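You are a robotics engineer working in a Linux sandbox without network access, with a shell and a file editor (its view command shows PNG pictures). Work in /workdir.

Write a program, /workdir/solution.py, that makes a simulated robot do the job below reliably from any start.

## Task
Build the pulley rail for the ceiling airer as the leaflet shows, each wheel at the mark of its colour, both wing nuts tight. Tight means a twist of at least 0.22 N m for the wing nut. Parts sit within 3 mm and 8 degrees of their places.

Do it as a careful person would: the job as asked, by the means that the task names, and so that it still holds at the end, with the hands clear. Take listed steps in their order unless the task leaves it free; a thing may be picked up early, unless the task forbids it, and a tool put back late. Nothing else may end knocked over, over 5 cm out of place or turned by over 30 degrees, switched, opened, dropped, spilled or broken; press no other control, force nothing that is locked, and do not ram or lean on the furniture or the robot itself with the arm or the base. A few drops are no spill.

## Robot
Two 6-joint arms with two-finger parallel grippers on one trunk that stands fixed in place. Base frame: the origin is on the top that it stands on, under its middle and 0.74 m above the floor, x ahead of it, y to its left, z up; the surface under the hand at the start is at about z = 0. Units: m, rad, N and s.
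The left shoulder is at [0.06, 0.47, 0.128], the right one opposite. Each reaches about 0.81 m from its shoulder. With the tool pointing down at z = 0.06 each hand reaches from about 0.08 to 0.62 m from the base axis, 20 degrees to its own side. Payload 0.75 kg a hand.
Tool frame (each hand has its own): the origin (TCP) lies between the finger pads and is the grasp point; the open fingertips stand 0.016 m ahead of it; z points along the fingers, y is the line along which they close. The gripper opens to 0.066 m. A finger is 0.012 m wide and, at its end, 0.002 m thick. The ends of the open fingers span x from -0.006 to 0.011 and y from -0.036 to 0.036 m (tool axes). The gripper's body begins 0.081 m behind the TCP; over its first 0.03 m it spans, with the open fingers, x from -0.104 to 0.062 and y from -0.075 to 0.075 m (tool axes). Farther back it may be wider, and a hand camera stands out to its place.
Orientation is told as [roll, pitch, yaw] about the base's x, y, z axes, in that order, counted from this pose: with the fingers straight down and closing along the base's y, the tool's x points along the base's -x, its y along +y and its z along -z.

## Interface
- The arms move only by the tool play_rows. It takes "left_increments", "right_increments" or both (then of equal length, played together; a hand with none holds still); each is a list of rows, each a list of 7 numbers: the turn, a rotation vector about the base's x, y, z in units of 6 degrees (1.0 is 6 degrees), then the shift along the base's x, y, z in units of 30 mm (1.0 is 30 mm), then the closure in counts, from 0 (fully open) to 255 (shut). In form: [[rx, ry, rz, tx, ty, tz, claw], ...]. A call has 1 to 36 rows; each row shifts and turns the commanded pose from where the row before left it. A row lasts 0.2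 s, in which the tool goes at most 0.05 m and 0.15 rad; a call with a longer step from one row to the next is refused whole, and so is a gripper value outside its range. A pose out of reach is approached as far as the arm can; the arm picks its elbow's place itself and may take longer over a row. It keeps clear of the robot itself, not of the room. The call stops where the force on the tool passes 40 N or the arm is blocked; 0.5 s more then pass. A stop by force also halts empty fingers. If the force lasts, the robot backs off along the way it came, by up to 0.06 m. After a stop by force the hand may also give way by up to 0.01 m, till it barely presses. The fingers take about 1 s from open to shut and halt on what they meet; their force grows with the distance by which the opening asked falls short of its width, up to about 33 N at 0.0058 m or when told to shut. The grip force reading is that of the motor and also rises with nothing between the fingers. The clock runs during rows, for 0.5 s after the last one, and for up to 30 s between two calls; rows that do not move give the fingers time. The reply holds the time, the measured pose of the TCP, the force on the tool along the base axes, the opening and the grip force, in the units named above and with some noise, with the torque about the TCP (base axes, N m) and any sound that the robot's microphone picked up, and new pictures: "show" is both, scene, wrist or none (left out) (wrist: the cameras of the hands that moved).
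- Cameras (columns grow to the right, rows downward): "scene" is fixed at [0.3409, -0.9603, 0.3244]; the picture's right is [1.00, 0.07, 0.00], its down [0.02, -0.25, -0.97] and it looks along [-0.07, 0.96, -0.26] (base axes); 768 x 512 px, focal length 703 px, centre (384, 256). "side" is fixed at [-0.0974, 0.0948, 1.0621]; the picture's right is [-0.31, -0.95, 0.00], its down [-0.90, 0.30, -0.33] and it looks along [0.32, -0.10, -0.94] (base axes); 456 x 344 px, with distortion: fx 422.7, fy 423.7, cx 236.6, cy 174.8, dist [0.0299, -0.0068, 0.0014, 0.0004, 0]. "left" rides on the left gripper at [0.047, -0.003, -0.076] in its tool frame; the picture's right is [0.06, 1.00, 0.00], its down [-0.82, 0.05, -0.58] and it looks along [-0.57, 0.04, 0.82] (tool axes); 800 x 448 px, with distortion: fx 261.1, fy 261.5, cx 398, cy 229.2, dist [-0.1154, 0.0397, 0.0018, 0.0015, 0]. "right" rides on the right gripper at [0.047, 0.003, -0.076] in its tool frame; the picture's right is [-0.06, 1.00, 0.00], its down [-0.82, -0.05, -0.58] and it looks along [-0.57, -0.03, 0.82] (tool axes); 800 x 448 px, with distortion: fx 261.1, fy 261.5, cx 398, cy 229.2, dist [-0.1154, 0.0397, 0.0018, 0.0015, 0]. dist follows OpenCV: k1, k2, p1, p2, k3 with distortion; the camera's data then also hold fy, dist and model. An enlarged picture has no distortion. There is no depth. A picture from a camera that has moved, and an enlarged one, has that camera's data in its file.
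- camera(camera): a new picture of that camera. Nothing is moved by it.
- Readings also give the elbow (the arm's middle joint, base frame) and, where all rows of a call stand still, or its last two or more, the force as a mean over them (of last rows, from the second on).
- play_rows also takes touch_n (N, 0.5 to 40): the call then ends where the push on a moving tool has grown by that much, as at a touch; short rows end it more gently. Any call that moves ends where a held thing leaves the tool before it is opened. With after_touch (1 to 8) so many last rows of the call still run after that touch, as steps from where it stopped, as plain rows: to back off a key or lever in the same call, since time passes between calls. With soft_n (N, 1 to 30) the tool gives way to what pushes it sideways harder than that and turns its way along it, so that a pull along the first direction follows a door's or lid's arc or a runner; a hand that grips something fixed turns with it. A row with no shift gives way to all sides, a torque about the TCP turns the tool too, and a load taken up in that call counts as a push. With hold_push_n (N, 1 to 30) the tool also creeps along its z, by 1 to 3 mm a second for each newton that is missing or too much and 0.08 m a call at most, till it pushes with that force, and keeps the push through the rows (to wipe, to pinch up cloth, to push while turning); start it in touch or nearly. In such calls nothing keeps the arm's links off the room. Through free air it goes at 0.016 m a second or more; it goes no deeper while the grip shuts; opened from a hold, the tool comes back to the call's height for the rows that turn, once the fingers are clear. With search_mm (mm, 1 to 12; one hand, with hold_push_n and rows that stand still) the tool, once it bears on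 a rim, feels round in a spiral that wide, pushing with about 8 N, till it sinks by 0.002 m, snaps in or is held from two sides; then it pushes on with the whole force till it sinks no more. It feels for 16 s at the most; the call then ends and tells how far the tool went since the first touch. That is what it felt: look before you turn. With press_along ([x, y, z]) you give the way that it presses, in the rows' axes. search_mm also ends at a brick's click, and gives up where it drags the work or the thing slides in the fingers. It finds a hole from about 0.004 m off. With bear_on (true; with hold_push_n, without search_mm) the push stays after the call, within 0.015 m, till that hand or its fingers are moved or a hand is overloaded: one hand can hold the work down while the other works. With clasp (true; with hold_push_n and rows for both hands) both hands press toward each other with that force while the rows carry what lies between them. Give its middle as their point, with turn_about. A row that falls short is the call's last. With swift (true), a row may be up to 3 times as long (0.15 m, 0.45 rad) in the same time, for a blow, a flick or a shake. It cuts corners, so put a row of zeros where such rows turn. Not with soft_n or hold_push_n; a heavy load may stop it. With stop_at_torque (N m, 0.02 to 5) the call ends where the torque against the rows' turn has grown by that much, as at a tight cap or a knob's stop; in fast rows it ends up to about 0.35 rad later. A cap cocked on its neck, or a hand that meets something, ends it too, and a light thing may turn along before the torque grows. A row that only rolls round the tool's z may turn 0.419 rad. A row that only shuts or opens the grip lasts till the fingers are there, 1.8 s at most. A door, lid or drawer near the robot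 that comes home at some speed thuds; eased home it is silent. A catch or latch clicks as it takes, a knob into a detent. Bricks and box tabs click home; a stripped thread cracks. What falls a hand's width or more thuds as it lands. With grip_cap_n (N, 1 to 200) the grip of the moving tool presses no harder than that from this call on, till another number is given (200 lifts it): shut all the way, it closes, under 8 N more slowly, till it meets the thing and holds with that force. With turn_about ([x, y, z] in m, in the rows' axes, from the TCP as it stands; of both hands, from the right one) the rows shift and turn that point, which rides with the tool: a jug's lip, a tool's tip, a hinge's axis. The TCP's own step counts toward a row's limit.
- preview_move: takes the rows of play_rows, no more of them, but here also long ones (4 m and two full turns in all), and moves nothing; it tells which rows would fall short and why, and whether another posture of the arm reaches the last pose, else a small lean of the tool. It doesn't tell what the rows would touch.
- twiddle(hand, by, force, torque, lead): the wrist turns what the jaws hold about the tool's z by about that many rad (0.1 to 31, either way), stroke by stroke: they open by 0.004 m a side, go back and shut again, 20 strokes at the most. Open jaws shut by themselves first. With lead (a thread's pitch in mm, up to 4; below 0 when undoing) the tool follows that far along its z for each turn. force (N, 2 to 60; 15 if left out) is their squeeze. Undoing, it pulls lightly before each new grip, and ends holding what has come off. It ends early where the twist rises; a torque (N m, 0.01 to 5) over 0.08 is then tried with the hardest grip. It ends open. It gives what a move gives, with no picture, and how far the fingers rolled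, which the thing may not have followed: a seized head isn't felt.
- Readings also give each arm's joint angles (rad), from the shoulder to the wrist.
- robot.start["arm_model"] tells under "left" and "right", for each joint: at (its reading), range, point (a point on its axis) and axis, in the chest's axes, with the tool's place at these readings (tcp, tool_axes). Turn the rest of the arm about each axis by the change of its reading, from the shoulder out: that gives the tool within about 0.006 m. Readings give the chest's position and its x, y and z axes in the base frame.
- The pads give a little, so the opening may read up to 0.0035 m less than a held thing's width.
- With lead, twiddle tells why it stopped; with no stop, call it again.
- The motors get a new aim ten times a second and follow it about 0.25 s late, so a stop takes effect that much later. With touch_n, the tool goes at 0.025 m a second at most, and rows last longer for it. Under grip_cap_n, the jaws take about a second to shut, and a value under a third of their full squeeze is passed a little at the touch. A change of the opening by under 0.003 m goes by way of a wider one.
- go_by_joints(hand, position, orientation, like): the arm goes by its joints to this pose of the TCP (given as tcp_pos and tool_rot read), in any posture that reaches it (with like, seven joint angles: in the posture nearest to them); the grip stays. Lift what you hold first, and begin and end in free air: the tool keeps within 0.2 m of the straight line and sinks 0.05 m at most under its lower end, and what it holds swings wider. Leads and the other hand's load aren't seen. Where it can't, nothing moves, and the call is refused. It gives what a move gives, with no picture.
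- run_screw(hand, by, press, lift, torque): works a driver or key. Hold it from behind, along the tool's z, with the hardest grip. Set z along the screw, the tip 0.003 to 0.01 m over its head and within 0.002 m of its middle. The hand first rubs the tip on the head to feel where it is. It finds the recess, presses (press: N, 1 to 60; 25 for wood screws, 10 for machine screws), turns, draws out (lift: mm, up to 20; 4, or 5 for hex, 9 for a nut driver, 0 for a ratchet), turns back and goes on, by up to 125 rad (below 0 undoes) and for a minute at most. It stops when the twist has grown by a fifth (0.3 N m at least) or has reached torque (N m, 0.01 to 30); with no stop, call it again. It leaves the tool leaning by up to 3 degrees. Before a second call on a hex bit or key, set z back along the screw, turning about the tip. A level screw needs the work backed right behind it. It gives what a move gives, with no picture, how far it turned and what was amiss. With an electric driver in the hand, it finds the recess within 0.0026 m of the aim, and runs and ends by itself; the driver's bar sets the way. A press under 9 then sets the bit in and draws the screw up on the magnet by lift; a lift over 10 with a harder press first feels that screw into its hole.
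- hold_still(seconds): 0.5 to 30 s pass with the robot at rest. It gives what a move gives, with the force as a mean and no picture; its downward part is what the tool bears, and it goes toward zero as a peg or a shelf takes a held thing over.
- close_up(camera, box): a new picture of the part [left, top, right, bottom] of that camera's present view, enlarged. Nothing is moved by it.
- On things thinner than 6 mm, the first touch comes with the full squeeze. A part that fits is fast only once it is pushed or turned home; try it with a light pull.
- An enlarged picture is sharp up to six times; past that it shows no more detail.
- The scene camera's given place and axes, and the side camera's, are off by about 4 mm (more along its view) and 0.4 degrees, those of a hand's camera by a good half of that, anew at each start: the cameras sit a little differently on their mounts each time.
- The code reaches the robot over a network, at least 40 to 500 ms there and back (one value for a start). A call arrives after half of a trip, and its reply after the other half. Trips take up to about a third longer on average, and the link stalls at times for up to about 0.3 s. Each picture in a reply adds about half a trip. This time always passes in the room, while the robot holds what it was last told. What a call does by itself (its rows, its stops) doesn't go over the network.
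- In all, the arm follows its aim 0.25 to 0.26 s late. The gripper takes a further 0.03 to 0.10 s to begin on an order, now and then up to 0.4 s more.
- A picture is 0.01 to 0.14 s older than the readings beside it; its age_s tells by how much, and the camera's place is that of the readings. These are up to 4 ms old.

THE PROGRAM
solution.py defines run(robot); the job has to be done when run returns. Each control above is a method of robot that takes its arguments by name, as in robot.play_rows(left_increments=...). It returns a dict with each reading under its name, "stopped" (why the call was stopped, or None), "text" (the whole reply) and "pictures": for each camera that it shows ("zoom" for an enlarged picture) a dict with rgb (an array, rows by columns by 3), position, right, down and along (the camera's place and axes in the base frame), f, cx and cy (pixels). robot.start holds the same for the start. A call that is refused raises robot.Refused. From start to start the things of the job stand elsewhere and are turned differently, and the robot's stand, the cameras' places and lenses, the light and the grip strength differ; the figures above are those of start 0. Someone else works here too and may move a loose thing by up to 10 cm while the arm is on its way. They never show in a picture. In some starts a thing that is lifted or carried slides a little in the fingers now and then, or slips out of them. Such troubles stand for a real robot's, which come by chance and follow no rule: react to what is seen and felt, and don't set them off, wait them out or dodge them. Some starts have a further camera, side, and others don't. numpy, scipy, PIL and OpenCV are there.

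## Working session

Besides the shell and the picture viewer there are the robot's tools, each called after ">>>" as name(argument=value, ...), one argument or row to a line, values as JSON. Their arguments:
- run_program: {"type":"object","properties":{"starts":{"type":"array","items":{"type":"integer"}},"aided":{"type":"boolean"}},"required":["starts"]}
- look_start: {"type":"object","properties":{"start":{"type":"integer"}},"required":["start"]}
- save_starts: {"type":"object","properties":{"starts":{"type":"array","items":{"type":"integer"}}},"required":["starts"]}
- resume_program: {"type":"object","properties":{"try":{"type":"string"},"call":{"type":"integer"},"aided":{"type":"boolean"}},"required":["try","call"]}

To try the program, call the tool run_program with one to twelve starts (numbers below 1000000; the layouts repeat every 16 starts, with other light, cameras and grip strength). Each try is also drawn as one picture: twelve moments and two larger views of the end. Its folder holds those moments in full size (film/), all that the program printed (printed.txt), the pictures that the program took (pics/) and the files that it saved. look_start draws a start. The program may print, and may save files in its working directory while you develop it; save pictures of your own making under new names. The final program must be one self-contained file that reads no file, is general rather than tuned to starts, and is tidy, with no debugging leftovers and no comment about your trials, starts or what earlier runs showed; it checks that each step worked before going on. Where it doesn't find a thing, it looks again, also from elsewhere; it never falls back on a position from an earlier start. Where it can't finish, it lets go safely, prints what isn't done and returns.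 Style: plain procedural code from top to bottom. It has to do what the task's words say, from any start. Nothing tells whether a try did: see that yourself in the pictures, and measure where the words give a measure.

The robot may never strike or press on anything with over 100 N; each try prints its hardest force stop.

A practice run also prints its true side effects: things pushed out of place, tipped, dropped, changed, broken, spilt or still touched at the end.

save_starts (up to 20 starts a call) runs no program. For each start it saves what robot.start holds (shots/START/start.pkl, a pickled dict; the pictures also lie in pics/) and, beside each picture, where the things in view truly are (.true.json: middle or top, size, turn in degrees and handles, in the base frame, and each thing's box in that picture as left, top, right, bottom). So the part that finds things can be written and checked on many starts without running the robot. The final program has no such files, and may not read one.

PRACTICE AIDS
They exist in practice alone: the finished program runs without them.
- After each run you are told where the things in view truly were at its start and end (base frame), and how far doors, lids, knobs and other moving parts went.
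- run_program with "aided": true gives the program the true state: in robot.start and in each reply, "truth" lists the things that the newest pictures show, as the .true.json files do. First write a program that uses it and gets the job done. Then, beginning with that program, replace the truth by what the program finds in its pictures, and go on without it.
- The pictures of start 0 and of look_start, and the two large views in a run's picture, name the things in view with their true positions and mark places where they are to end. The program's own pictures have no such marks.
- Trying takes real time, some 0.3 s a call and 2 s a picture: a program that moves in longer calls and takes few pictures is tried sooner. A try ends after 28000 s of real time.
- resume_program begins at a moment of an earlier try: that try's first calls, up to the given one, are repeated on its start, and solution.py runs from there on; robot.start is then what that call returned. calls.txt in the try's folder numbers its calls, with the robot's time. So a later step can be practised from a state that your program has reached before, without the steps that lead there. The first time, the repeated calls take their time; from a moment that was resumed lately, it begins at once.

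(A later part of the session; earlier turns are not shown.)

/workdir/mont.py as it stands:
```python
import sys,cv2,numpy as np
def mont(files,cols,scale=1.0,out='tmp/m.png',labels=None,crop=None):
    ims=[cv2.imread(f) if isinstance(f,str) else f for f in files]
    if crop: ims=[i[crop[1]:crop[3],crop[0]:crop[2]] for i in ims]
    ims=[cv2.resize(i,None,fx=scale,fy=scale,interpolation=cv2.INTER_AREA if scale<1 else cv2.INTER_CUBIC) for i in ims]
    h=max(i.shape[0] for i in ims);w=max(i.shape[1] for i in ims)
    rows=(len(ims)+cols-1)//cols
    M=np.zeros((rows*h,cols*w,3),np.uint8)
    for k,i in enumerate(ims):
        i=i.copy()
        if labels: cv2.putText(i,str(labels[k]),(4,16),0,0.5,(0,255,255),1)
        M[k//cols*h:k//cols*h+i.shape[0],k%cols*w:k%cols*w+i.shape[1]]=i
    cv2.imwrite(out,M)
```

>>> run_program(
  starts=[1],
)

```text
start 1: the program ran to its end; ended at 118 s after 129 calls; force stops 0; side effects: none; picture: runs/003_start1/film.png
truly, at the start (base frame, m): steel pulley rail middle [0.302, -0.05, 0.02], turned -90.0 degrees; white guide roller middle [0.363, -0.133, 0.009], turned 99.0 degrees; white guide roller middle [0.298, -0.393, 0.009], turned -27.0 degrees; white guide roller middle [0.182, -0.419, 0.009], turned 0.0 degrees; brass bush middle [0.41, 0.271, 0.009], turned 137.0 degrees; red pulley wheel middle [0.395, 0.188, 0.007], turned -135.0 degrees; brass bush middle [0.235, -0.004, 0.009], turned 63.0 degrees; yellow pulley wheel middle [0.211, 0.19, 0.007], turned 32.0 degrees; brass bush middle [0.21, 0.057, 0.009], turned 31.0 degrees; green pulley wheel middle [0.324, 0.276, 0.007], turned -74.0 degrees; brass bush middle [0.365, -0.063, 0.009], turned -137.0 degrees; blue pulley wheel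 middle [0.122, 0.17, 0.007], turned 13.0 degrees; teal cover plate middle [0.43, -0.05, 0.014], turned -90.0 degrees; black spacer middle [0.217, -0.082, 0.009], turned -87.0 degrees; orange fibre washer middle [0.43, -0.268, 0.016], turned -90.0 degrees; black spacer middle [0.238, -0.278, 0.009], turned 168.0 degrees
truly, at the end (base frame, m): steel pulley rail middle [0.302, -0.05, 0.02], turned -90.0 degrees; white guide roller middle [0.363, -0.133, 0.009], turned 99.0 degrees; white guide roller middle [0.298, -0.393, 0.009], turned -27.0 degrees; white guide roller middle [0.182, -0.419, 0.009], turned 0.0 degrees; brass bush middle [0.41, 0.271, 0.009], turned 137.0 degrees; red pulley wheel middle [0.395, 0.188, 0.007], turned -135.0 degrees; brass bush middle [0.235, -0.004, 0.009], turned 63.0 degrees; yellow pulley wheel middle [0.211, 0.19, 0.007], turned 32.0 degrees; brass bush middle [0.21, 0.057, 0.009], turned 31.0 degrees; green pulley wheel middle [0.324, 0.276, 0.007], turned -74.0 degrees; brass bush middle [0.365, -0.063, 0.009], turned -137.0 degrees; blue pulley wheel middle [0.122, 0.17, 0.007], turned 13.0 degrees; teal cover plate middle [0.43, -0.05, 0.014], turned -90.0 degrees; black spacer middle [0.217, -0.082, 0.009], turned -87.0 degrees; orange fibre washer middle [0.43, -0.268, 0.016], turned -90.0 degrees; black spacer middle [0.238, -0.278, 0.009], turned 168.0 degrees
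0.2] [0.953, 0.351, 0.0, 1.599, 0.003, 1.21, 0.944]
t109.8 d [0. 0. 1.] cmd [   0.   50. -157.] err [-1.4 -2.9  0.1] rot [-0.014, 0.014, 0.007] F [-2.4, -2.6, -0.3] [0.953, 0.351, 0.0, 1.597, 0.003, 1.211, 0.944]
t110.6 d [0. 0. 1.] cmd [   0.   50. -156.] err [-1.4 -2.8 -0.9] rot [-0.014, 0.014, 0.007] F [-1.8, -2.5, -0.5] [0.953, 0.351, 0.0, 1.597, 0.003, 1.211, 0.944]
t111.5 d [0. 0. 1.] cmd [   0.   50. -155.] err [-1.7 -3.3 -1. ] rot [-0.016, 0.015, 0.007] F [-3.1, -4.2, -0.1] [0.953, 0.351, 0.0, 1.595, 0.003, 1.218, 0.944]
t112.4 d [0. 0. 1.] cmd [   0.   50. -154.] err [-1.9 -3.6 -1.6] rot [-0.019, 0.018, 0.007] F [-2.1, -2.8, -0.7] [0.953, 0.353, 0.0, 1.593, 0.003, 1.223, 0.944]
t113.3 d [0. 0. 1.] cmd [   0.   50. -153.] err [-1.9 -3.6 -2.5] rot [-0.019, 0.018, 0.007] F [-1.5, -2.4, -2.0] [0.953, 0.353, 0.0, 1.592, 0.003, 1.223, 0.944]
t114.1 d [0. 0. 1.] cmd [   0.   50. -152.] err [-1.6 -3.3 -3.5] rot [-0.019, 0.018, 0.007] F [-0.9, -1.6, -1.9] [0.953, 0.353, 0.0, 1.592, 0.003, 1.223, 0.944]
t115.0 d [0. 0. 1.] cmd [   0.   50. -151.] err [-1.8 -3.6 -4.4] rot [-0.019, 0.018, 0.007] F [0.0, 0.1, -1.8] [0.953, 0.351, 0.0, 1.592, 0.003, 1.225, 0.944]
t115.9 d [0. 0. 1.] cmd [   0.   50. -150.] err [-2.4 -4.3 -4.8] rot [-0.024, 0.021, 0.007] F [-0.6, -2.0, -1.7] [0.953, 0.351, 0.0, 1.59, 0.003, 1.232, 0.944]
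right hand would fall short: row 1 (row 1: the arm would meet the other arm; short by 0.143 m and 0.0 rad; no clear posture reaches the last pose from here)
{'stopped': None, 'right hand would fall short': 'row 1 (row 1: the arm would meet the other arm; short by 0.143 m and 0.0 rad; no clear posture reaches the last pose from here)', 'pictures': {}}
every row is in reach
t: 117.9
left_tcp_pos: [0.3423, 0.0826, 0.2053]
left_tool_rot: [0.016, 0.014, -0.009]
left_contact_force: [-0.5, 0.6, 0.0]
left_mean force: [0.1, 0.2, -0.07]
left_torque: [0.0, 0.02, 0.02]
left_finger_gap: 0.066
left_grasp_force: 0.1
left_joint angles: [0.939, 0.456, 0.0, 1.004, 0.002, 1.705, 0.93]
left_elbow: [0.1685, 0.3209, 0.3695]
right_tcp_pos: [0.3101, -0.1169, 0.0812]
right_tool_rot: [-0.024, 0.021, 0.007]
right_contact_force: [-1.1, -1.7, -1.3]
right_mean force: [-1.07, -1.41, -2.03]
right_torque: [0.09, -0.04, 0.03]
right_finger_gap: 0.0661
right_grasp_force: 0.1
right_joint angles: [0.953, 0.351, 0.0, 1.588, 0.003, 1.234, 0.944]
right_elbow: [0.1508, -0.3417, 0.3853]
chest position: [-0.0002, 0.0, 0.128]
chest axes: [[1.0, 0.0, 0.0], [0.0, 1.0, 0.0], [0.0, 0.0, 1.0]]
```

```bash
cd /workdir; ls runs/003*; cut -c1-200 runs/003*/printed.txt | awk 'NR<90 || NR>126' | sed 's/  */ /g'
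```

```text
calls.txt
film
film.png
log.pkl
pics
printed.txt
solution.py
/workdir/runs/003_start1 ['.link', 'solution.py', 'printed.txt', 'pics'] 2 3.13.15 (main, Aug 5 2026, 12:25:43) [GCC 15.3.0]
t0.9 d [0. 0. 0.] cmd [0. 0. 0.] err [ 0.4 0.5 -0.1] rot [-0.012, 0.012, 0.007] F [0.9, 2.7, 2.0] [0.881, 0.145, 0.0, 1.363, 0.003, 1.651, 0.874]
t1.8 d [0. 0. 0.] cmd [0. 0. 0.] err [ 0.3 0.5 -0.1] rot [-0.012, 0.012, 0.007] F [2.0, 1.6, 2.1] [0.881, 0.145, 0.0, 1.363, 0.003, 1.651, 0.874]
t3.7 d [0. 0. 0.] cmd [0. 0. 0.] err [ 0.3 0.4 -0.2] rot [-0.012, 0.012, 0.007] F [1.0, 2.4, 0.3] [0.881, 0.145, 0.0, 1.363, 0.003, 1.651, 0.874]
t6.4 d [ 0. 50. -150.] cmd [ 0. 50. -150.] err [ 0.1 -1.4 2.8] rot [-0.007, 0.007, 0.007] F [0.3, 0.0, 2.1] [0.953, 0.34, 0.0, 1.581, 0.003, 1.23, 0.942]
t7.3 d [0. 0. 0.] cmd [ 0. 50. -150.] err [ 0.1 -1.2 2.6] rot [-0.005, 0.007, 0.007] F [0.6, 0.5, 2.8] [0.953, 0.34, 0.0, 1.581, 0.003, 1.229, 0.942]
t9.2 d [0. 0. 0.] cmd [ 0. 50. -150.] err [ 0. -1.3 2.2] rot [-0.007, 0.007, 0.007] F [-0.1, -0.9, 2.6] [0.953, 0.34, 0.0, 1.581, 0.003, 1.229, 0.944]
t10.0 d [1. 0. 0.] cmd [ 1. 50. -150.] err [-1.1 -1.4 2. ] rot [-0.007, 0.007, 0.007] F [-1.3, -1.1, 0.6] [0.953, 0.34, 0.0, 1.581, 0.003, 1.229, 0.944]
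t10.9 d [1. 0. 0.] cmd [ 2. 50. -150.] err [-2.5 -1.7 1.3] rot [-0.009, 0.009, 0.007] F [-1.3, -3.3, 0.5] [0.953, 0.342, 0.0, 1.581, 0.003, 1.23, 0.944]
t11.8 d [1. 0. 0.] cmd [ 3. 50. -150.] err [-3.6 -1.9 0.8] rot [-0.01, 0.011, 0.007] F [-2.9, -3.3, -0.5] [0.953, 0.344, 0.0, 1.581, 0.003, 1.232, 0.944]
t12.7 d [1. 0. 0.] cmd [ 4. 50. -150.] err [-4.6 -2.2 0.2] rot [-0.014, 0.013, 0.007] F [-4.0, -4.1, -1.8] [0.953, 0.346, 0.0, 1.581, 0.003, 1.234, 0.944]
t13.6 d [1. 0. 0.] cmd [ 5. 50. -150.] err [-5.1 -1.8 0.7] rot [-0.014, 0.014, 0.007] F [-3.6, -4.6, -0.6] [0.953, 0.347, 0.0, 1.576, 0.003, 1.237, 0.944]
t14.5 d [1. 0. 0.] cmd [ 6. 50. -150.] err [-4.9 -2.1 0.1] rot [-0.014, 0.014, 0.005] F [-3.9, -4.4, -0.4] [0.949, 0.349, 0.0, 1.574, 0.003, 1.237, 0.942]
t15.4 d [1. 0. 0.] cmd [ 7. 50. -150.] err [-4.7 -2.3 0.4] rot [-0.016, 0.014, 0.005] F [-4.2, -5.0, -0.8] [0.948, 0.353, 0.0, 1.571, 0.003, 1.239, 0.941]
t16.3 d [1. 0. 0.] cmd [ 8. 50. -150.] err [-5.5 -2.2 0.1] rot [-0.016, 0.014, 0.005] F [-4.3, -3.8, -1.1] [0.948, 0.353, 0.0, 1.571, 0.003, 1.239, 0.941]
t17.2 d [1. 0. 0.] cmd [ 9. 50. -150.] err [-4.6 -1.4 0.4] rot [-0.014, 0.014, 0.005] F [-4.0, -4.5, -0.8] [0.944, 0.356, 0.0, 1.562, 0.003, 1.243, 0.937]
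t18.1 d [1. 0. 0.] cmd [ 10. 50. -150.] err [-4.9 -1.9 0.5] rot [-0.014, 0.014, 0.005] F [-3.3, -4.0, -1.0] [0.942, 0.358, 0.0, 1.562, 0.003, 1.243, 0.935]
t18.9 d [-1. 0. 0.] cmd [ 9. 50. -150.] err [-3.8 -1.9 0.5] rot [-0.014, 0.014, 0.005] F [-3.3, -4.0, -0.2] [0.942, 0.358, 0.0, 1.562, 0.003, 1.243, 0.935]
t19.8 d [-1. 0. 0.] cmd [ 8. 50. -150.] err [-2.7 -1.8 0.5] rot [-0.014, 0.014, 0.005] F [-0.5, -2.6, 0.2] [0.942, 0.358, 0.0, 1.56, 0.003, 1.243, 0.935]
t20.7 d [-1. 0. 0.] cmd [ 7. 50. -150.] err [-1.7 -1.8 0.5] rot [-0.014, 0.014, 0.005] F [-1.6, -1.7, -0.4] [0.942, 0.358, 0.0, 1.56, 0.003, 1.243, 0.935]
t21.6 d [-1. 0. 0.] cmd [ 6. 50. -150.] err [-0.5 -1.6 0.5] rot [-0.012, 0.012, 0.005] F [-0.1, 1.6, 0.7] [0.942, 0.358, 0.0, 1.56, 0.003, 1.241, 0.935]
t22.5 d [-1. 0. 0.] cmd [ 5. 50. -150.] err [ 0.5 -1.5 0.3] rot [-0.012, 0.012, 0.005] F [2.3, 2.9, 0.4] [0.942, 0.358, 0.0, 1.562, 0.003, 1.239, 0.935]
t23.4 d [-1. 0. 0.] cmd [ 4. 50. -150.] err [ 0.9 -2.2 -0.3] rot [-0.016, 0.014, 0.005] F [3.8, 2.8, 0.7] [0.942, 0.358, 0.0, 1.566, 0.003, 1.239, 0.935]
t24.3 d [-1. 0. 0.] cmd [ 3. 50. -150.] err [ 1.1 -1.8 -0.6] rot [-0.016, 0.014, 0.007] F [2.7, 2.0, 0.8] [0.944, 0.358, 0.0, 1.566, 0.003, 1.239, 0.935]
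t25.2 d [-1. 0. 0.] cmd [ 2. 50. -150.] err [ 1.3 -2.9 -1.9] rot [-0.018, 0.016, 0.007] F [3.3, 3.5, -0.5] [0.944, 0.358, 0.0, 1.571, 0.003, 1.239, 0.935]
t26.1 d [-1. 0. 0.] cmd [ 1. 50. -150.] err [ 0. -2.7 -3.7] rot [-0.021, 0.018, 0.007] F [3.8, 3.8, -0.9] [0.949, 0.358, 0.0, 1.578, 0.003, 1.236, 0.939]
t26.9 d [-1. 0. 0.] cmd [ 0. 50. -150.] err [ 0. -2.7 -4. ] rot [-0.023, 0.019, 0.007] F [4.3, 5.1, 0.4] [0.951, 0.356, 0.0, 1.58, 0.003, 1.236, 0.942]
t27.8 d [-1. 0. 0.] cmd [ -1. 50. -150.] err [ 0.2 -2.7 -4.7] rot [-0.023, 0.019, 0.007] F [4.0, 4.9, -0.7] [0.953, 0.356, 0.0, 1.581, 0.003, 1.232, 0.944]
t28.7 d [-1. 0. 0.] cmd [ -2. 50. -150.] err [ 0.8 -3.1 -5.7] rot [-0.023, 0.019, 0.007] F [4.7, 5.5, 0.0] [0.953, 0.356, 0.0, 1.587, 0.003, 1.23, 0.944]
t29.6 d [-1. 0. 0.] cmd [ -3. 50. -150.] err [ 0.8 -3.3 -6.5] rot [-0.025, 0.021, 0.007] F [2.4, 3.9, -0.9] [0.955, 0.356, 0.0, 1.588, 0.003, 1.229, 0.946]
t30.5 d [-1. 0. 0.] cmd [ -4. 50. -150.] err [ 0.6 -2.5 -6.3] rot [-0.025, 0.021, 0.007] F [3.5, 3.6, -1.1] [0.958, 0.356, 0.0, 1.59, 0.003, 1.229, 0.949]
t31.4 d [-1. 0. 0.] cmd [ -5. 50. -150.] err [ 0.8 -2.3 -5.9] rot [-0.023, 0.019, 0.007] F [4.7, 5.1, -1.0] [0.96, 0.354, 0.0, 1.59, 0.003, 1.229, 0.951]
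t32.2 d [-1. 0. 0.] cmd [ -6. 50. -150.] err [ 1.7 -2.3 -5.8] rot [-0.023, 0.019, 0.007] F [4.1, 5.1, -0.8] [0.96, 0.353, 0.0, 1.592, 0.003, 1.229, 0.951]
t33.1 d [-1. 0. 0.] cmd [ -7. 50. -150.] err [ 0.6 -2.4 -6.1] rot [-0.025, 0.021, 0.007] F [4.2, 6.2, -0.8] [0.963, 0.351, 0.0, 1.597, 0.003, 1.225, 0.955]
t34.0 d [-1. 0. 0.] cmd [ -8. 50. -150.] err [ 0.6 -2.3 -6.9] rot [-0.025, 0.021, 0.007] F [4.3, 6.1, -0.8] [0.965, 0.349, 0.0, 1.6, 0.003, 1.223, 0.955]
t34.9 d [-1. 0. 0.] cmd [ -9. 50. -150.] err [ 1.2 -3.1 -6.1] rot [-0.025, 0.019, 0.007] F [4.8, 5.3, -0.6] [0.965, 0.346, 0.0, 1.604, 0.003, 1.223, 0.955]
t35.8 d [-1. 0. 0.] cmd [ -10. 50. -150.] err [ 1.2 -3. -5.4] rot [-0.023, 0.019, 0.007] F [4.8, 5.7, -0.8] [0.967, 0.344, 0.0, 1.606, 0.003, 1.223, 0.956]
t36.7 d [1. 0. 0.] cmd [ -9. 50. -150.] err [ 0.1 -3. -5.4] rot [-0.023, 0.019, 0.007] F [3.5, 4.4, -1.0] [0.967, 0.342, 0.0, 1.606, 0.003, 1.223, 0.958]
t37.6 d [1. 0. 0.] cmd [ -8. 50. -150.] err [-1. -3. -5.3] rot [-0.023, 0.019, 0.007] F [2.5, 1.3, -1.5] [0.967, 0.342, 0.0, 1.606, 0.003, 1.223, 0.958]
t38.4 d [1. 0. 0.] cmd [ -7. 50. -150.] err [-1.9 -3. -5.2] rot [-0.023, 0.019, 0.007] F [1.4, 1.9, -1.7] [0.967, 0.342, 0.0, 1.606, 0.003, 1.223, 0.958]
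t39.3 d [1. 0. 0.] cmd [ -6. 50. -150.] err [-3. -3. -5.1] rot [-0.023, 0.019, 0.007] F [-1.2, -0.6, -1.2] [0.967, 0.342, 0.0, 1.606, 0.003, 1.223, 0.958]
t40.2 d [1. 0. 0.] cmd [ -5. 50. -150.] err [-3.9 -2.9 -4.9] rot [-0.023, 0.019, 0.007] F [-0.5, -1.1, -1.1] [0.967, 0.342, 0.0, 1.606, 0.003, 1.223, 0.958]
t41.1 d [1. 0. 0.] cmd [ -4. 50. -150.] err [-4.7 -2.6 -5. ] rot [-0.023, 0.019, 0.007] F [-2.5, -2.8, -1.3] [0.967, 0.342, 0.0, 1.606, 0.003, 1.223, 0.958]
t42.0 d [1. 0. 0.] cmd [ -3. 50. -150.] err [-3.7 -2.6 -3.1] rot [-0.019, 0.018, 0.005] F [-3.6, -2.6, -1.5] [0.963, 0.342, 0.0, 1.599, 0.003, 1.227, 0.956]
t42.9 d [1. 0. 0.] cmd [ -2. 50. -150.] err [-4.3 -2.4 -2.4] rot [-0.019, 0.018, 0.005] F [-2.1, -2.8, -1.0] [0.962, 0.342, 0.0, 1.595, 0.003, 1.229, 0.955]
t43.8 d [1. 0. 0.] cmd [ -1. 50. -150.] err [-3.2 -1.8 -0.5] rot [-0.016, 0.014, 0.005] F [-4.3, -5.0, -1.1] [0.96, 0.342, 0.0, 1.59, 0.003, 1.23, 0.953]
t44.7 d [1. 0. 0.] cmd [ 0. 50. -150.] err [-4. -1.8 -0.5] rot [-0.016, 0.014, 0.005] F [-2.7, -3.0, 0.3] [0.96, 0.342, 0.0, 1.588, 0.003, 1.232, 0.951]
t45.6 d [0. 1. 0.] cmd [ 0. 51. -150.] err [-3.5 -2.3 0.7] rot [-0.014, 0.014, 0.005] F [-3.3, -4.6, -0.5] [0.958, 0.342, 0.0, 1.585, 0.003, 1.236, 0.951]
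t46.5 d [0. 1. 0.] cmd [ 0. 52. -150.] err [-3.4 -3.3 0.8] rot [-0.014, 0.014, 0.005] F [-2.4, -3.7, -0.4] [0.958, 0.342, 0.0, 1.583, 0.003, 1.236, 0.951]
t47.4 d [0. 1. 0.] cmd [ 0. 53. -150.] err [-2.9 -3.6 0.7] rot [-0.014, 0.014, 0.005] F [-3.3, -4.7, 0.1] [0.958, 0.346, 0.0, 1.581, 0.003, 1.236, 0.951]
t48.3 d [0. 1. 0.] cmd [ 0. 54. -150.] err [-2.5 -4.1 -0.2] rot [-0.014, 0.014, 0.005] F [-3.7, -4.4, -0.7] [0.958, 0.349, 0.0, 1.578, 0.003, 1.236, 0.951]
t49.1 d [0. 1. 0.] cmd [ 0. 55. -150.] err [-1.9 -4.4 -0.3] rot [-0.014, 0.014, 0.005] F [-2.8, -5.6, -1.3] [0.958, 0.353, 0.0, 1.574, 0.003, 1.236, 0.951]
t50.0 d [0. 1. 0.] cmd [ 0. 56. -150.] err [-1.7 -5.1 0.1] rot [-0.014, 0.014, 0.005] F [-3.2, -5.1, -0.3] [0.958, 0.353, 0.0, 1.571, 0.003, 1.237, 0.951]
t50.9 d [0. 1. 0.] cmd [ 0. 57. -150.] err [-0.9 -4.5 -0.6] rot [-0.014, 0.014, 0.005] F [-3.7, -5.8, -0.7] [0.96, 0.36, 0.0, 1.564, 0.003, 1.239, 0.951]
t51.8 d [0. 1. 0.] cmd [ 0. 58. -150.] err [-0.4 -4.7 -1.4] rot [-0.014, 0.014, 0.005] F [-3.4, -5.5, 0.2] [0.96, 0.363, 0.0, 1.56, 0.003, 1.239, 0.953]
t52.7 d [0. 1. 0.] cmd [ 0. 59. -150.] err [ 0.1 -4.6 -1. ] rot [-0.014, 0.014, 0.005] F [-3.1, -5.4, 0.8] [0.96, 0.365, 0.0, 1.555, 0.003, 1.241, 0.953]
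t53.5 d [0. 1. 0.] cmd [ 0. 60. -150.] err [-0.7 -3.7 -0.6] rot [-0.014, 0.014, 0.007] F [-3.4, -5.7, -0.3] [0.963, 0.368, 0.0, 1.55, 0.003, 1.244, 0.955]
t54.4 d [ 0. -1. 0.] cmd [ 0. 59. -150.] err [-0.7 -2.6 -0.6] rot [-0.014, 0.014, 0.007] F [-1.2, -2.8, 0.2] [0.963, 0.368, 0.0, 1.548, 0.003, 1.244, 0.955]
t55.3 d [ 0. -1. 0.] cmd [ 0. 58. -150.] err [-0.7 -1.6 -0.6] rot [-0.014, 0.014, 0.007] F [0.6, 1.0, 0.4] [0.963, 0.368, 0.0, 1.548, 0.003, 1.244, 0.955]
t56.2 d [ 0. -1. 0.] cmd [ 0. 57. -150.] err [-0.7 -0.6 -0.8] rot [-0.014, 0.014, 0.007] F [2.1, 2.9, 0.9] [0.963, 0.368, 0.0, 1.55, 0.003, 1.243, 0.955]
t57.1 d [ 0. -1. 0.] cmd [ 0. 56. -150.] err [-1.4 -0.8 -2. ] rot [-0.017, 0.016, 0.007] F [2.9, 2.8, 1.7] [0.963, 0.368, 0.0, 1.553, 0.003, 1.243, 0.955]
t58.0 d [ 0. -1. 0.] cmd [ 0. 55. -150.] err [-1.6 -0.2 -2.5] rot [-0.019, 0.016, 0.007] F [2.8, 4.4, 0.7] [0.963, 0.368, 0.0, 1.555, 0.003, 1.243, 0.955]
t58.9 d [ 0. -1. 0.] cmd [ 0. 54. -150.] err [-2. -1.3 -5. ] rot [-0.023, 0.019, 0.006] F [3.4, 5.8, 0.0] [0.962, 0.368, 0.0, 1.564, 0.003, 1.239, 0.955]
t59.7 d [ 0. -1. 0.] cmd [ 0. 53. -150.] err [-2.5 -1.1 -5.6] rot [-0.025, 0.021, 0.006] F [3.6, 4.8, -0.7] [0.962, 0.368, 0.0, 1.567, 0.003, 1.239, 0.953]
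t60.6 d [ 0. -1. 0.] cmd [ 0. 52. -150.] err [-2.4 -0.1 -5.7] rot [-0.023, 0.019, 0.006] F [3.9, 4.4, -0.6] [0.962, 0.368, 0.0, 1.567, 0.003, 1.237, 0.953]
t61.5 d [ 0. -1. 0.] cmd [ 0. 51. -150.] err [-2.2 -0.7 -6.8] rot [-0.026, 0.021, 0.005] F [3.4, 6.0, -1.3] [0.958, 0.367, 0.0, 1.573, 0.003, 1.236, 0.953]
t62.4 d [ 0. -1. 0.] cmd [ 0. 50. -150.] err [-2.7 -0.6 -6.8] rot [-0.024, 0.021, 0.005] F [4.8, 6.6, -0.8] [0.958, 0.363, 0.0, 1.578, 0.003, 1.232, 0.951]
t63.5 d [ 0. -1. 0.] cmd [ 0. 49. -150.] err [-2.5 -0.8 -6.8] rot [-0.024, 0.021, 0.004] F [4.2, 6.9, -1.1] [0.956, 0.36, 0.0, 1.583, 0.003, 1.23, 0.949]
t64.4 d [ 0. -1. 0.] cmd [ 0. 48. -150.] err [-2.5 0.1 -6.7] rot [-0.024, 0.021, 0.004] F [3.6, 5.4, -1.4] [0.956, 0.36, 0.0, 1.585, 0.003, 1.23, 0.949]
t65.3 d [ 0. -1. 0.] cmd [ 0. 47. -150.] err [-2.3 -0.1 -6.3] rot [-0.024, 0.021, 0.004] F [4.3, 5.5, -0.8] [0.955, 0.356, 0.0, 1.588, 0.003, 1.229, 0.948]
t66.1 d [ 0. -1. 0.] cmd [ 0. 46. -150.] err [-2.9 -0.1 -5.9] rot [-0.024, 0.021, 0.004] F [3.2, 5.9, 0.3] [0.955, 0.351, 0.0, 1.593, 0.003, 1.229, 0.948]
t67.0 d [ 0. -1. 0.] cmd [ 0. 45. -150.] err [-3. 0.7 -5.8] rot [-0.024, 0.021, 0.004] F [2.0, 5.0, -1.0] [0.955, 0.351, 0.0, 1.593, 0.003, 1.229, 0.948]
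t67.9 d [ 0. -1. 0.] cmd [ 0. 44. -150.] err [-3. 0.2 -5.2] rot [-0.024, 0.021, 0.004] F [3.7, 5.7, -1.2] [0.951, 0.347, 0.0, 1.597, 0.003, 1.229, 0.946]
t68.8 d [ 0. -1. 0.] cmd [ 0. 43. -150.] err [-2.7 0.2 -5.5] rot [-0.024, 0.021, 0.005] F [3.7, 5.4, -0.4] [0.949, 0.346, 0.0, 1.602, 0.003, 1.225, 0.944]
t69.7 d [ 0. -1. 0.] cmd [ 0. 42. -150.] err [-2.6 0.1 -5. ] rot [-0.024, 0.021, 0.005] F [3.0, 6.7, -0.7] [0.948, 0.342, 0.0, 1.606, 0.003, 1.225, 0.941]
t70.6 d [ 0. -1. 0.] cmd [ 0. 41. -150.] err [-3.1 0.4 -5.7] rot [-0.024, 0.021, 0.005] F [2.7, 5.6, -1.4] [0.948, 0.34, 0.0, 1.611, 0.003, 1.222, 0.941]
t71.5 d [ 0. -1. 0.] cmd [ 0. 40. -150.] err [-3.1 -0.3 -5.4] rot [-0.022, 0.021, 0.005] F [3.8, 5.8, -0.5] [0.946, 0.337, 0.0, 1.616, 0.003, 1.22, 0.939]
t72.4 d [0. 1. 0.] cmd [ 0. 41. -150.] err [-3.2 -1.4 -5.5] rot [-0.022, 0.021, 0.005] F [1.9, 2.7, -0.2] [0.946, 0.335, 0.0, 1.618, 0.003, 1.22, 0.939]
t73.2 d [0. 1. 0.] cmd [ 0. 42. -150.] err [-3.2 -2.4 -5.4] rot [-0.022, 0.021, 0.005] F [-0.5, -0.5, -2.5] [0.946, 0.335, 0.0, 1.618, 0.003, 1.22, 0.939]
t74.2 d [0. 1. 0.] cmd [ 0. 43. -150.] err [-3.1 -3.4 -5.3] rot [-0.022, 0.021, 0.005] F [0.3, 0.0, -1.7] [0.946, 0.335, 0.0, 1.618, 0.003, 1.22, 0.939]
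t75.1 d [0. 1. 0.] cmd [ 0. 44. -150.] err [-3.1 -4.2 -5.1] rot [-0.022, 0.019, 0.005] F [-1.1, -2.2, -2.1] [0.946, 0.335, 0.0, 1.616, 0.003, 1.22, 0.939]
t76.0 d [0. 1. 0.] cmd [ 0. 45. -150.] err [-2.7 -4.6 -4.2] rot [-0.021, 0.019, 0.005] F [-1.7, -2.8, -1.2] [0.946, 0.335, 0.0, 1.614, 0.003, 1.22, 0.939]
t76.9 d [0. 1. 0.] cmd [ 0. 46. -150.] err [-2.4 -5.1 -3.7] rot [-0.021, 0.019, 0.005] F [-1.7, -3.5, -2.4] [0.946, 0.335, 0.0, 1.613, 0.003, 1.223, 0.939]
t77.8 d [0. 1. 0.] cmd [ 0. 47. -150.] err [-2.1 -5.6 -2.6] rot [-0.019, 0.018, 0.006] F [-2.0, -3.3, -1.8] [0.946, 0.335, 0.0, 1.607, 0.003, 1.223, 0.939]
t78.7 d [0. 1. 0.] cmd [ 0. 48. -150.] err [-1.6 -5.8 -1.2] rot [-0.017, 0.017, 0.005] F [-2.5, -3.9, -1.3] [0.946, 0.335, 0.0, 1.604, 0.003, 1.229, 0.939]
t79.6 d [0. 1. 0.] cmd [ 0. 49. -150.] err [-1.9 -4.3 1.1] rot [-0.014, 0.014, 0.007] F [-3.2, -5.3, -0.5] [0.951, 0.335, 0.0, 1.595, 0.003, 1.232, 0.941]
t80.5 d [0. 1. 0.] cmd [ 0. 50. -150.] err [-1.2 -4.6 0.7] rot [-0.014, 0.014, 0.007] F [-3.5, -4.7, -0.8] [0.951, 0.339, 0.0, 1.592, 0.003, 1.232, 0.941]
t81.4 d [0. 0. 1.] cmd [ 0. 50. -149.] err [-1.2 -4.6 -0.1] rot [-0.014, 0.014, 0.007] F [-2.6, -4.5, -1.1] [0.951, 0.339, 0.0, 1.59, 0.003, 1.234, 0.941]
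t82.2 d [0. 0. 1.] cmd [ 0. 50. -148.] err [-1.5 -4.5 -0.6] rot [-0.016, 0.016, 0.007] F [-2.4, -4.1, -0.5] [0.951, 0.339, 0.0, 1.588, 0.003, 1.237, 0.941]
t115.9 d [0. 0. 1.] cmd [ 0. 50. -150.] err [-2.4 -4.3 -4.8] rot [-0.024, 0.021, 0.007] F [-0.6, -2.0, -1.7] [0.953, 0.351, 0.0, 1.59, 0.003, 1.232, 0.944]
right hand would fall short: row 1 (row 1: the arm would meet the other arm; short by 0.143 m and 0.0 rad; no clear posture reaches the last pose from here)
{'stopped': None, 'right hand would fall short': 'row 1 (row 1: the arm would meet the other arm; short by 0.143 m and 0.0 rad; no clear posture reaches the last pose from here)', 'pictures': {}}
every row is in reach
t: 117.9
left_tcp_pos: [0.3423, 0.0826, 0.2053]
left_tool_rot: [0.016, 0.014, -0.009]
left_contact_force: [-0.5, 0.6, 0.0]
left_mean force: [0.1, 0.2, -0.07]
left_torque: [0.0, 0.02, 0.02]
left_finger_gap: 0.066
left_grasp_force: 0.1
left_joint angles: [0.939, 0.456, 0.0, 1.004, 0.002, 1.705, 0.93]
left_elbow: [0.1685, 0.3209, 0.3695]
right_tcp_pos: [0.3101, -0.1169, 0.0812]
right_tool_rot: [-0.024, 0.021, 0.007]
right_contact_force: [-1.1, -1.7, -1.3]
right_mean force: [-1.07, -1.41, -2.03]
right_torque: [0.09, -0.04, 0.03]
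right_finger_gap: 0.0661
right_grasp_force: 0.1
right_joint angles: [0.953, 0.351, 0.0, 1.588, 0.003, 1.234, 0.944]
right_elbow: [0.1508, -0.3417, 0.3853]
chest position: [-0.0002, 0.0, 0.128]
chest axes: [[1.0, 0.0, 0.0], [0.0, 1.0, 0.0], [0.0, 0.0, 1.0]]
```

```bash
cd /workdir; cat > base.py <<'E'
import numpy as np, cv2, pickle, time
from scipy.spatial.transform import Rotation as Rot
R0=np.diag([-1.,1.,-1.])
def rotm(rpy): return Rot.from_euler('xyz',rpy).as_matrix()@R0
LOG=[]
def slim(r):
    o={}
    for k,v in r.items():
        if k=='pictures': o[k]={c:{a:b for a,b in p.items() if a!='rgb'} for c,p in v.items()}
        else: o[k]=v
    return o
class Rec:
    def __init__(s,robot): s.r=robot; s.start=robot.start; s.Refused=robot.Refused; s.last=robot.start; LOG.append(('start',{},slim(robot.start),0)); s.n=0
    def __getattr__(s,name):
        f=getattr(s.r,name)
        def g(**k):
            t=time.time(); r=f(**k); s.n+=1
            LOG.append((name,k,slim(r),time.time()-t))
            if 'left_tcp_pos' in r: s.last=r
            pickle.dump(LOG,open('log.pkl','wb'))
            return r
        return g
def pose(r,h): return np.array(r[h+'_tcp_pos']),rotm(r[h+'_tool_rot'])
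CL={'left':0,'right':0}
def rows_for(dp,dr,n,claw): return [[*(dr/np.radians(6)/n),*(dp/0.03/n),claw]]*n
def go(robot,targets,rest=0,speed=0.03,**k):
    d={}
    n=1
    for h,(p,rpy) in targets.items():
        p0,R=pose(robot.last,h)
        dp=np.array(p)-p0; dr=Rot.from_matrix(rotm(rpy)@R.T).as_rotvec()
        d[h]=(dp,dr); n=max(n,int(np.ceil(np.linalg.norm(dp)/speed)),int(np.ceil(np.linalg.norm(dr)/0.12)))
    a={h+'_increments':rows_for(dp,dr,n,CL[h])+[[0]*6+[CL[h]]]*rest for h,(dp,dr) in d.items()}
    r=robot.play_rows(**a,**k)
    if r['stopped']: print('STOP',r['stopped'])
    return r
def zoom(robot,cam,u,v,z):
    w,hh=800/z/2,448/z/2
    u=np.clip(u,w,800-w);v=np.clip(v,hh,448-hh)
    return robot.close_up(camera=cam,box=[int(u-w),int(v-hh),int(u+w),int(v+hh)])
E
cat > exp.py <<'E'
def run(robot):
    robot=Rec(robot)
    T=[(((0.27,0.16,0.20),(0,0,0)),((0.27,-0.18,0.20),(0,0,0))),
       (((0.29,0.12,0.12),(0,0,0)),((0.29,-0.16,0.12),(0,0,0))),
       (((0.30,0.10,0.07),(0,0,0)),((0.30,-0.19,0.07),(0,0,0))),
       (((0.30,0.16,0.15),(0,0,-1.2)),((0.30,-0.26,0.15),(0,0,1.2))),
       (((0.30,0.12,0.07),(0,0,-1.57)),((0.30,-0.22,0.07),(0,0,1.57))),
       (((0.20,0.12,0.10),(0,0,-0.6)),((0.20,-0.2,0.10),(0,0,0.6))),
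       (((0.12,0.16,0.10),(0,0,-0.6)),((0.12,-0.24,0.10),(0,0,0.6))),
       (((0.36,0.30,0.10),(0,0,-1.7)),((0.36,-0.38,0.10),(0,0,1.7))),
       (((0.30,0.25,0.25),(0,0.3,-1.2)),((0.30,-0.3,0.25),(0,0.3,1.2))),
       (((0.28,0.25,0.2),(0,0.3,0)),((0.29,-0.06,0.12),(0,0.0,0))),
       (((0.28,0.25,0.25),(0,0.3,0)),((0.29,-0.02,0.07),(0.25,0.0,0))),
       (((0.28,0.25,0.25),(0,0.3,0)),((0.31,-0.1,0.2),(0,0.4,0))),
       ]
    for i,(l,r) in enumerate(T):
        go(robot,{'left':l,'right':r},rest=2,show='wrist')
        if i in(2,4):
            zoom(robot,'right',400,150,3)
            zoom(robot,'left',400,150,3)
    # parts from close by
    for h,p in(('left',(0.211,0.19)),('left',(0.21,0.057)),('right',(0.238,-0.278)),('right',(0.298,-0.393)),('right',(0.43,-0.268))):
        go(robot,{h:((p[0],p[1],0.12),(0,0,0))})
        go(robot,{h:((p[0],p[1],0.045),(0,0,0))},rest=2,show='wrist')
        zoom(robot,h,395,150,3)
        go(robot,{h:((p[0],p[1],0.15),(0,0,0))})
    print([ (l[0],round(l[3],1)) for l in LOG])
E
cat base.py exp.py > solution.py
```

```text
(no output)
```

>>> run_program(
  starts=[1,17],
)

```text
start 1: the program ran to its end; ended at 58 s after 36 calls; force stops 0; side effects: none; picture: runs/004_start1/film.png
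truly, at the start (base frame, m): steel pulley rail middle [0.302, -0.05, 0.02], turned -90.0 degrees; white guide roller middle [0.363, -0.133, 0.009], turned 99.0 degrees; white guide roller middle [0.298, -0.393, 0.009], turned -27.0 degrees; white guide roller middle [0.182, -0.419, 0.009], turned 0.0 degrees; brass bush middle [0.41, 0.271, 0.009], turned 137.0 degrees; red pulley wheel middle [0.395, 0.188, 0.007], turned -135.0 degrees; brass bush middle [0.235, -0.004, 0.009], turned 63.0 degrees; yellow pulley wheel middle [0.211, 0.19, 0.007], turned 32.0 degrees; brass bush middle [0.21, 0.057, 0.009], turned 31.0 degrees; green pulley wheel middle [0.324, 0.276, 0.007], turned -74.0 degrees; brass bush middle [0.365, -0.063, 0.009], turned -137.0 degrees; blue pulley wheel middle [0.122, 0.17, 0.007], turned 13.0 degrees; teal cover plate middle [0.43, -0.05, 0.014], turned -90.0 degrees; black spacer middle [0.217, -0.082, 0.009], turned -87.0 degrees; orange fibre washer middle [0.43, -0.268, 0.016], turned -90.0 degrees; black spacer middle [0.238, -0.278, 0.009], turned 168.0 degrees
truly, at the end (base frame, m): steel pulley rail middle [0.302, -0.05, 0.02], turned -90.0 degrees; white guide roller middle [0.363, -0.133, 0.009], turned 99.0 degrees; white guide roller middle [0.298, -0.393, 0.009], turned -27.0 degrees; white guide roller middle [0.182, -0.419, 0.009], turned 0.0 degrees; brass bush middle [0.41, 0.271, 0.009], turned 137.0 degrees; red pulley wheel middle [0.395, 0.188, 0.007], turned -135.0 degrees; brass bush middle [0.235, -0.004, 0.009], turned 63.0 degrees; yellow pulley wheel middle [0.211, 0.19, 0.007], turned 32.0 degrees; brass bush middle [0.21, 0.057, 0.009], turned 31.0 degrees; green pulley wheel middle [0.324, 0.276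, 0.007], turned -74.0 degrees; brass bush middle [0.365, -0.063, 0.009], turned -137.0 degrees; blue pulley wheel middle [0.122, 0.17, 0.007], turned 13.0 degrees; teal cover plate middle [0.43, -0.05, 0.014], turned -90.0 degrees; black spacer middle [0.217, -0.082, 0.009], turned -87.0 degrees; orange fibre washer middle [0.43, -0.268, 0.016], turned -90.0 degrees; black spacer middle [0.238, -0.278, 0.009], turned 168.0 degrees
[('start', 0), ('play_rows', 4.2), ('play_rows', 3.9), ('play_rows', 3.3), ('close_up', 1.4), ('close_up', 1.2), ('play_rows', 4.8), ('play_rows', 3.7), ('close_up', 1.4), ('close_up', 1.2), ('play_rows', 4.3), ('play_rows', 3.9), ('play_rows', 4.9), ('play_rows', 4.0), ('play_rows', 5.3), ('play_rows', 3.6), ('play_rows', 4.5), ('play_rows', 1.9), ('play_rows', 2.9), ('close_up', 1.4), ('play_rows', 1.3), ('play_rows', 1.4), ('play_rows', 2.5), ('close_up', 1.4), ('play_rows', 1.3), ('play_rows', 1.6), ('play_rows', 2.7), ('close_up', 1.4), ('play_rows', 1.3), ('play_rows', 1.6), ('play_rows', 2.8), ('close_up', 1.3), ('play_rows', 1.4), ('play_rows', 2.1), ('play_rows', 2.7), ('close_up', 1.3), ('play_rows', 1.4)]

start 17: the program ran to its end; ended at 69 s after 36 calls; force stops 0; side effects: none; picture: runs/004_start17/film.png
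truly, at the start (base frame, m): steel pulley rail middle [0.302, -0.05, 0.02], turned -90.0 degrees; white guide roller middle [0.363, -0.133, 0.009], turned 99.0 degrees; white guide roller middle [0.298, -0.393, 0.009], turned -27.0 degrees; white guide roller middle [0.182, -0.419, 0.009], turned 0.0 degrees; brass bush middle [0.41, 0.271, 0.009], turned 137.0 degrees; red pulley wheel middle [0.395, 0.188, 0.007], turned -135.0 degrees; brass bush middle [0.235, -0.004, 0.009], turned 63.0 degrees; yellow pulley wheel middle [0.211, 0.19, 0.007], turned 32.0 degrees; brass bush middle [0.21, 0.057, 0.009], turned 31.0 degrees; green pulley wheel middle [0.324, 0.276, 0.007], turned -74.0 degrees; brass bush middle [0.365, -0.063, 0.009], turned -137.0 degrees; blue pulley wheel middle [0.122, 0.17, 0.007], turned 13.0 degrees; teal cover plate middle [0.43, -0.05, 0.014], turned -90.0 degrees; black spacer middle [0.217, -0.081, 0.009], turned -87.0 degrees; orange fibre washer middle [0.43, -0.268, 0.016], turned -90.0 degrees; black spacer middle [0.238, -0.278, 0.009], turned 168.0 degrees
truly, at the end (base frame, m): steel pulley rail middle [0.302, -0.05, 0.02], turned -90.0 degrees; white guide roller middle [0.363, -0.133, 0.009], turned 99.0 degrees; white guide roller middle [0.298, -0.393, 0.009], turned -27.0 degrees; white guide roller middle [0.182, -0.419, 0.009], turned 0.0 degrees; brass bush middle [0.41, 0.271, 0.009], turned 137.0 degrees; red pulley wheel middle [0.395, 0.188, 0.007], turned -135.0 degrees; brass bush middle [0.235, -0.004, 0.009], turned 63.0 degrees; yellow pulley wheel middle [0.211, 0.19, 0.007], turned 32.0 degrees; brass bush middle [0.21, 0.057, 0.009], turned 31.0 degrees; green pulley wheel middle [0.324, 0.276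, 0.007], turned -74.0 degrees; brass bush middle [0.365, -0.063, 0.009], turned -137.0 degrees; blue pulley wheel middle [0.122, 0.17, 0.007], turned 13.0 degrees; teal cover plate middle [0.43, -0.05, 0.014], turned -90.0 degrees; black spacer middle [0.217, -0.081, 0.009], turned -87.0 degrees; orange fibre washer middle [0.43, -0.268, 0.016], turned -90.0 degrees; black spacer middle [0.238, -0.278, 0.009], turned 168.0 degrees
[('start', 0), ('play_rows', 4.3), ('play_rows', 4.0), ('play_rows', 3.6), ('close_up', 1.7), ('close_up', 1.3), ('play_rows', 4.9), ('play_rows', 3.7), ('close_up', 1.6), ('close_up', 1.4), ('play_rows', 4.4), ('play_rows', 4.3), ('play_rows', 5.7), ('play_rows', 4.4), ('play_rows', 5.7), ('play_rows', 3.7), ('play_rows', 4.5), ('play_rows', 2.0), ('play_rows', 3.1), ('close_up', 1.5), ('play_rows', 1.6), ('play_rows', 1.6), ('play_rows', 3.3), ('close_up', 1.5), ('play_rows', 1.5), ('play_rows', 1.7), ('play_rows', 3.3), ('close_up', 1.5), ('play_rows', 1.9), ('play_rows', 1.5), ('play_rows', 3.2), ('close_up', 1.3), ('play_rows', 1.5), ('play_rows', 1.8), ('play_rows', 3.8), ('close_up', 1.5), ('play_rows', 1.7)]
```

```bash
cd /workdir; ls runs; for d in runs/004* runs/005*; do stat -c '%n %y' $d/solution.py $d/log.pkl $d/film.png; done; ls runs/004*/pics | grep png | tr '\n' ' '
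```

```text
002_start1
003_start1
004_start1
004_start17
runs/004_start1/solution.py 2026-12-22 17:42:25.880238316 +0000
runs/004_start1/log.pkl 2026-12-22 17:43:58.287010240 +0000
runs/004_start1/film.png 1970-01-01 00:00:00.000000000 +0000
runs/004_start17/solution.py 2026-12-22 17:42:25.446235795 +0000
runs/004_start17/log.pkl 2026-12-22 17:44:06.812539728 +0000
runs/004_start17/film.png 1970-01-01 00:00:00.000000000 +0000
000_left.png 000_right.png 000_scene.png 000_side.png 001_left.png 001_right.png 002_left.png 002_right.png 003_left.png 003_right.png 005_zoom.png 006_zoom.png 007_left.png 007_right.png 008_left.png 008_right.png 010_zoom.png 011_zoom.png 012_left.png 012_right.png 013_left.png 013_right.png 015_left.png 015_right.png 016_left.png 016_right.png 018_left.png 018_right.png 019_left.png 019_right.png 021_left.png 021_right.png 023_left.png 025_zoom.png 028_left.png 030_zoom.png 033_right.png 035_zoom.png 038_right.png 040_zoom.png 043_right.png 045_zoom.png 000_left.png 000_right.png 000_scene.png 000_side.png 001_left.png 001_right.png 002_left.png 002_right.png 003_left.png 003_right.png 005_zoom.png 006_zoom.png 007_left.png 007_right.png 008_left.png 008_right.png 010_zoom.png 011_zoom.png 012_left.png 012_right.png 013_left.png 013_right.png 015_left.png 015_right.png 016_left.png 016_right.png 018_left.png 018_right.png 019_left.png 019_right.png 021_left.png 021_right.png 024_left.png 025_zoom.png 029_left.png 030_zoom.png 034_right.png 035_zoom.png 039_right.png 040_zoom.png 044_right.png 045_zoom.png stat: cannot statx 'runs/005*/solution.py': No such file or directory
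stat: cannot statx 'runs/005*/log.pkl': No such file or directory
stat: cannot statx 'runs/005*/film.png': No such file or directory
```

```bash
cd /workdir; python3 -c "
from mont import *
d='runs/004_start1/pics/'
mont([d+x+'.png' for x in '002_right 003_right 005_zoom 008_right 010_zoom 023_left 025_zoom 030_zoom 035_zoom 040_zoom 043_right 045_zoom'.split()],2,1.0,'tmp/m1.png')
"; cat runs/004_start1/pics/005_zoom.json
```

```text
{"position": [0.2523, -0.1845, 0.146], "right": [0.0683, 0.9977, 0.0042], "down": [0.8175, -0.0584, 0.573], "along": [0.5719, -0.0357, -0.8196], "f": 732.2, "cx": 396.9, "cy": 462.5, "age_s": 0.042}
```

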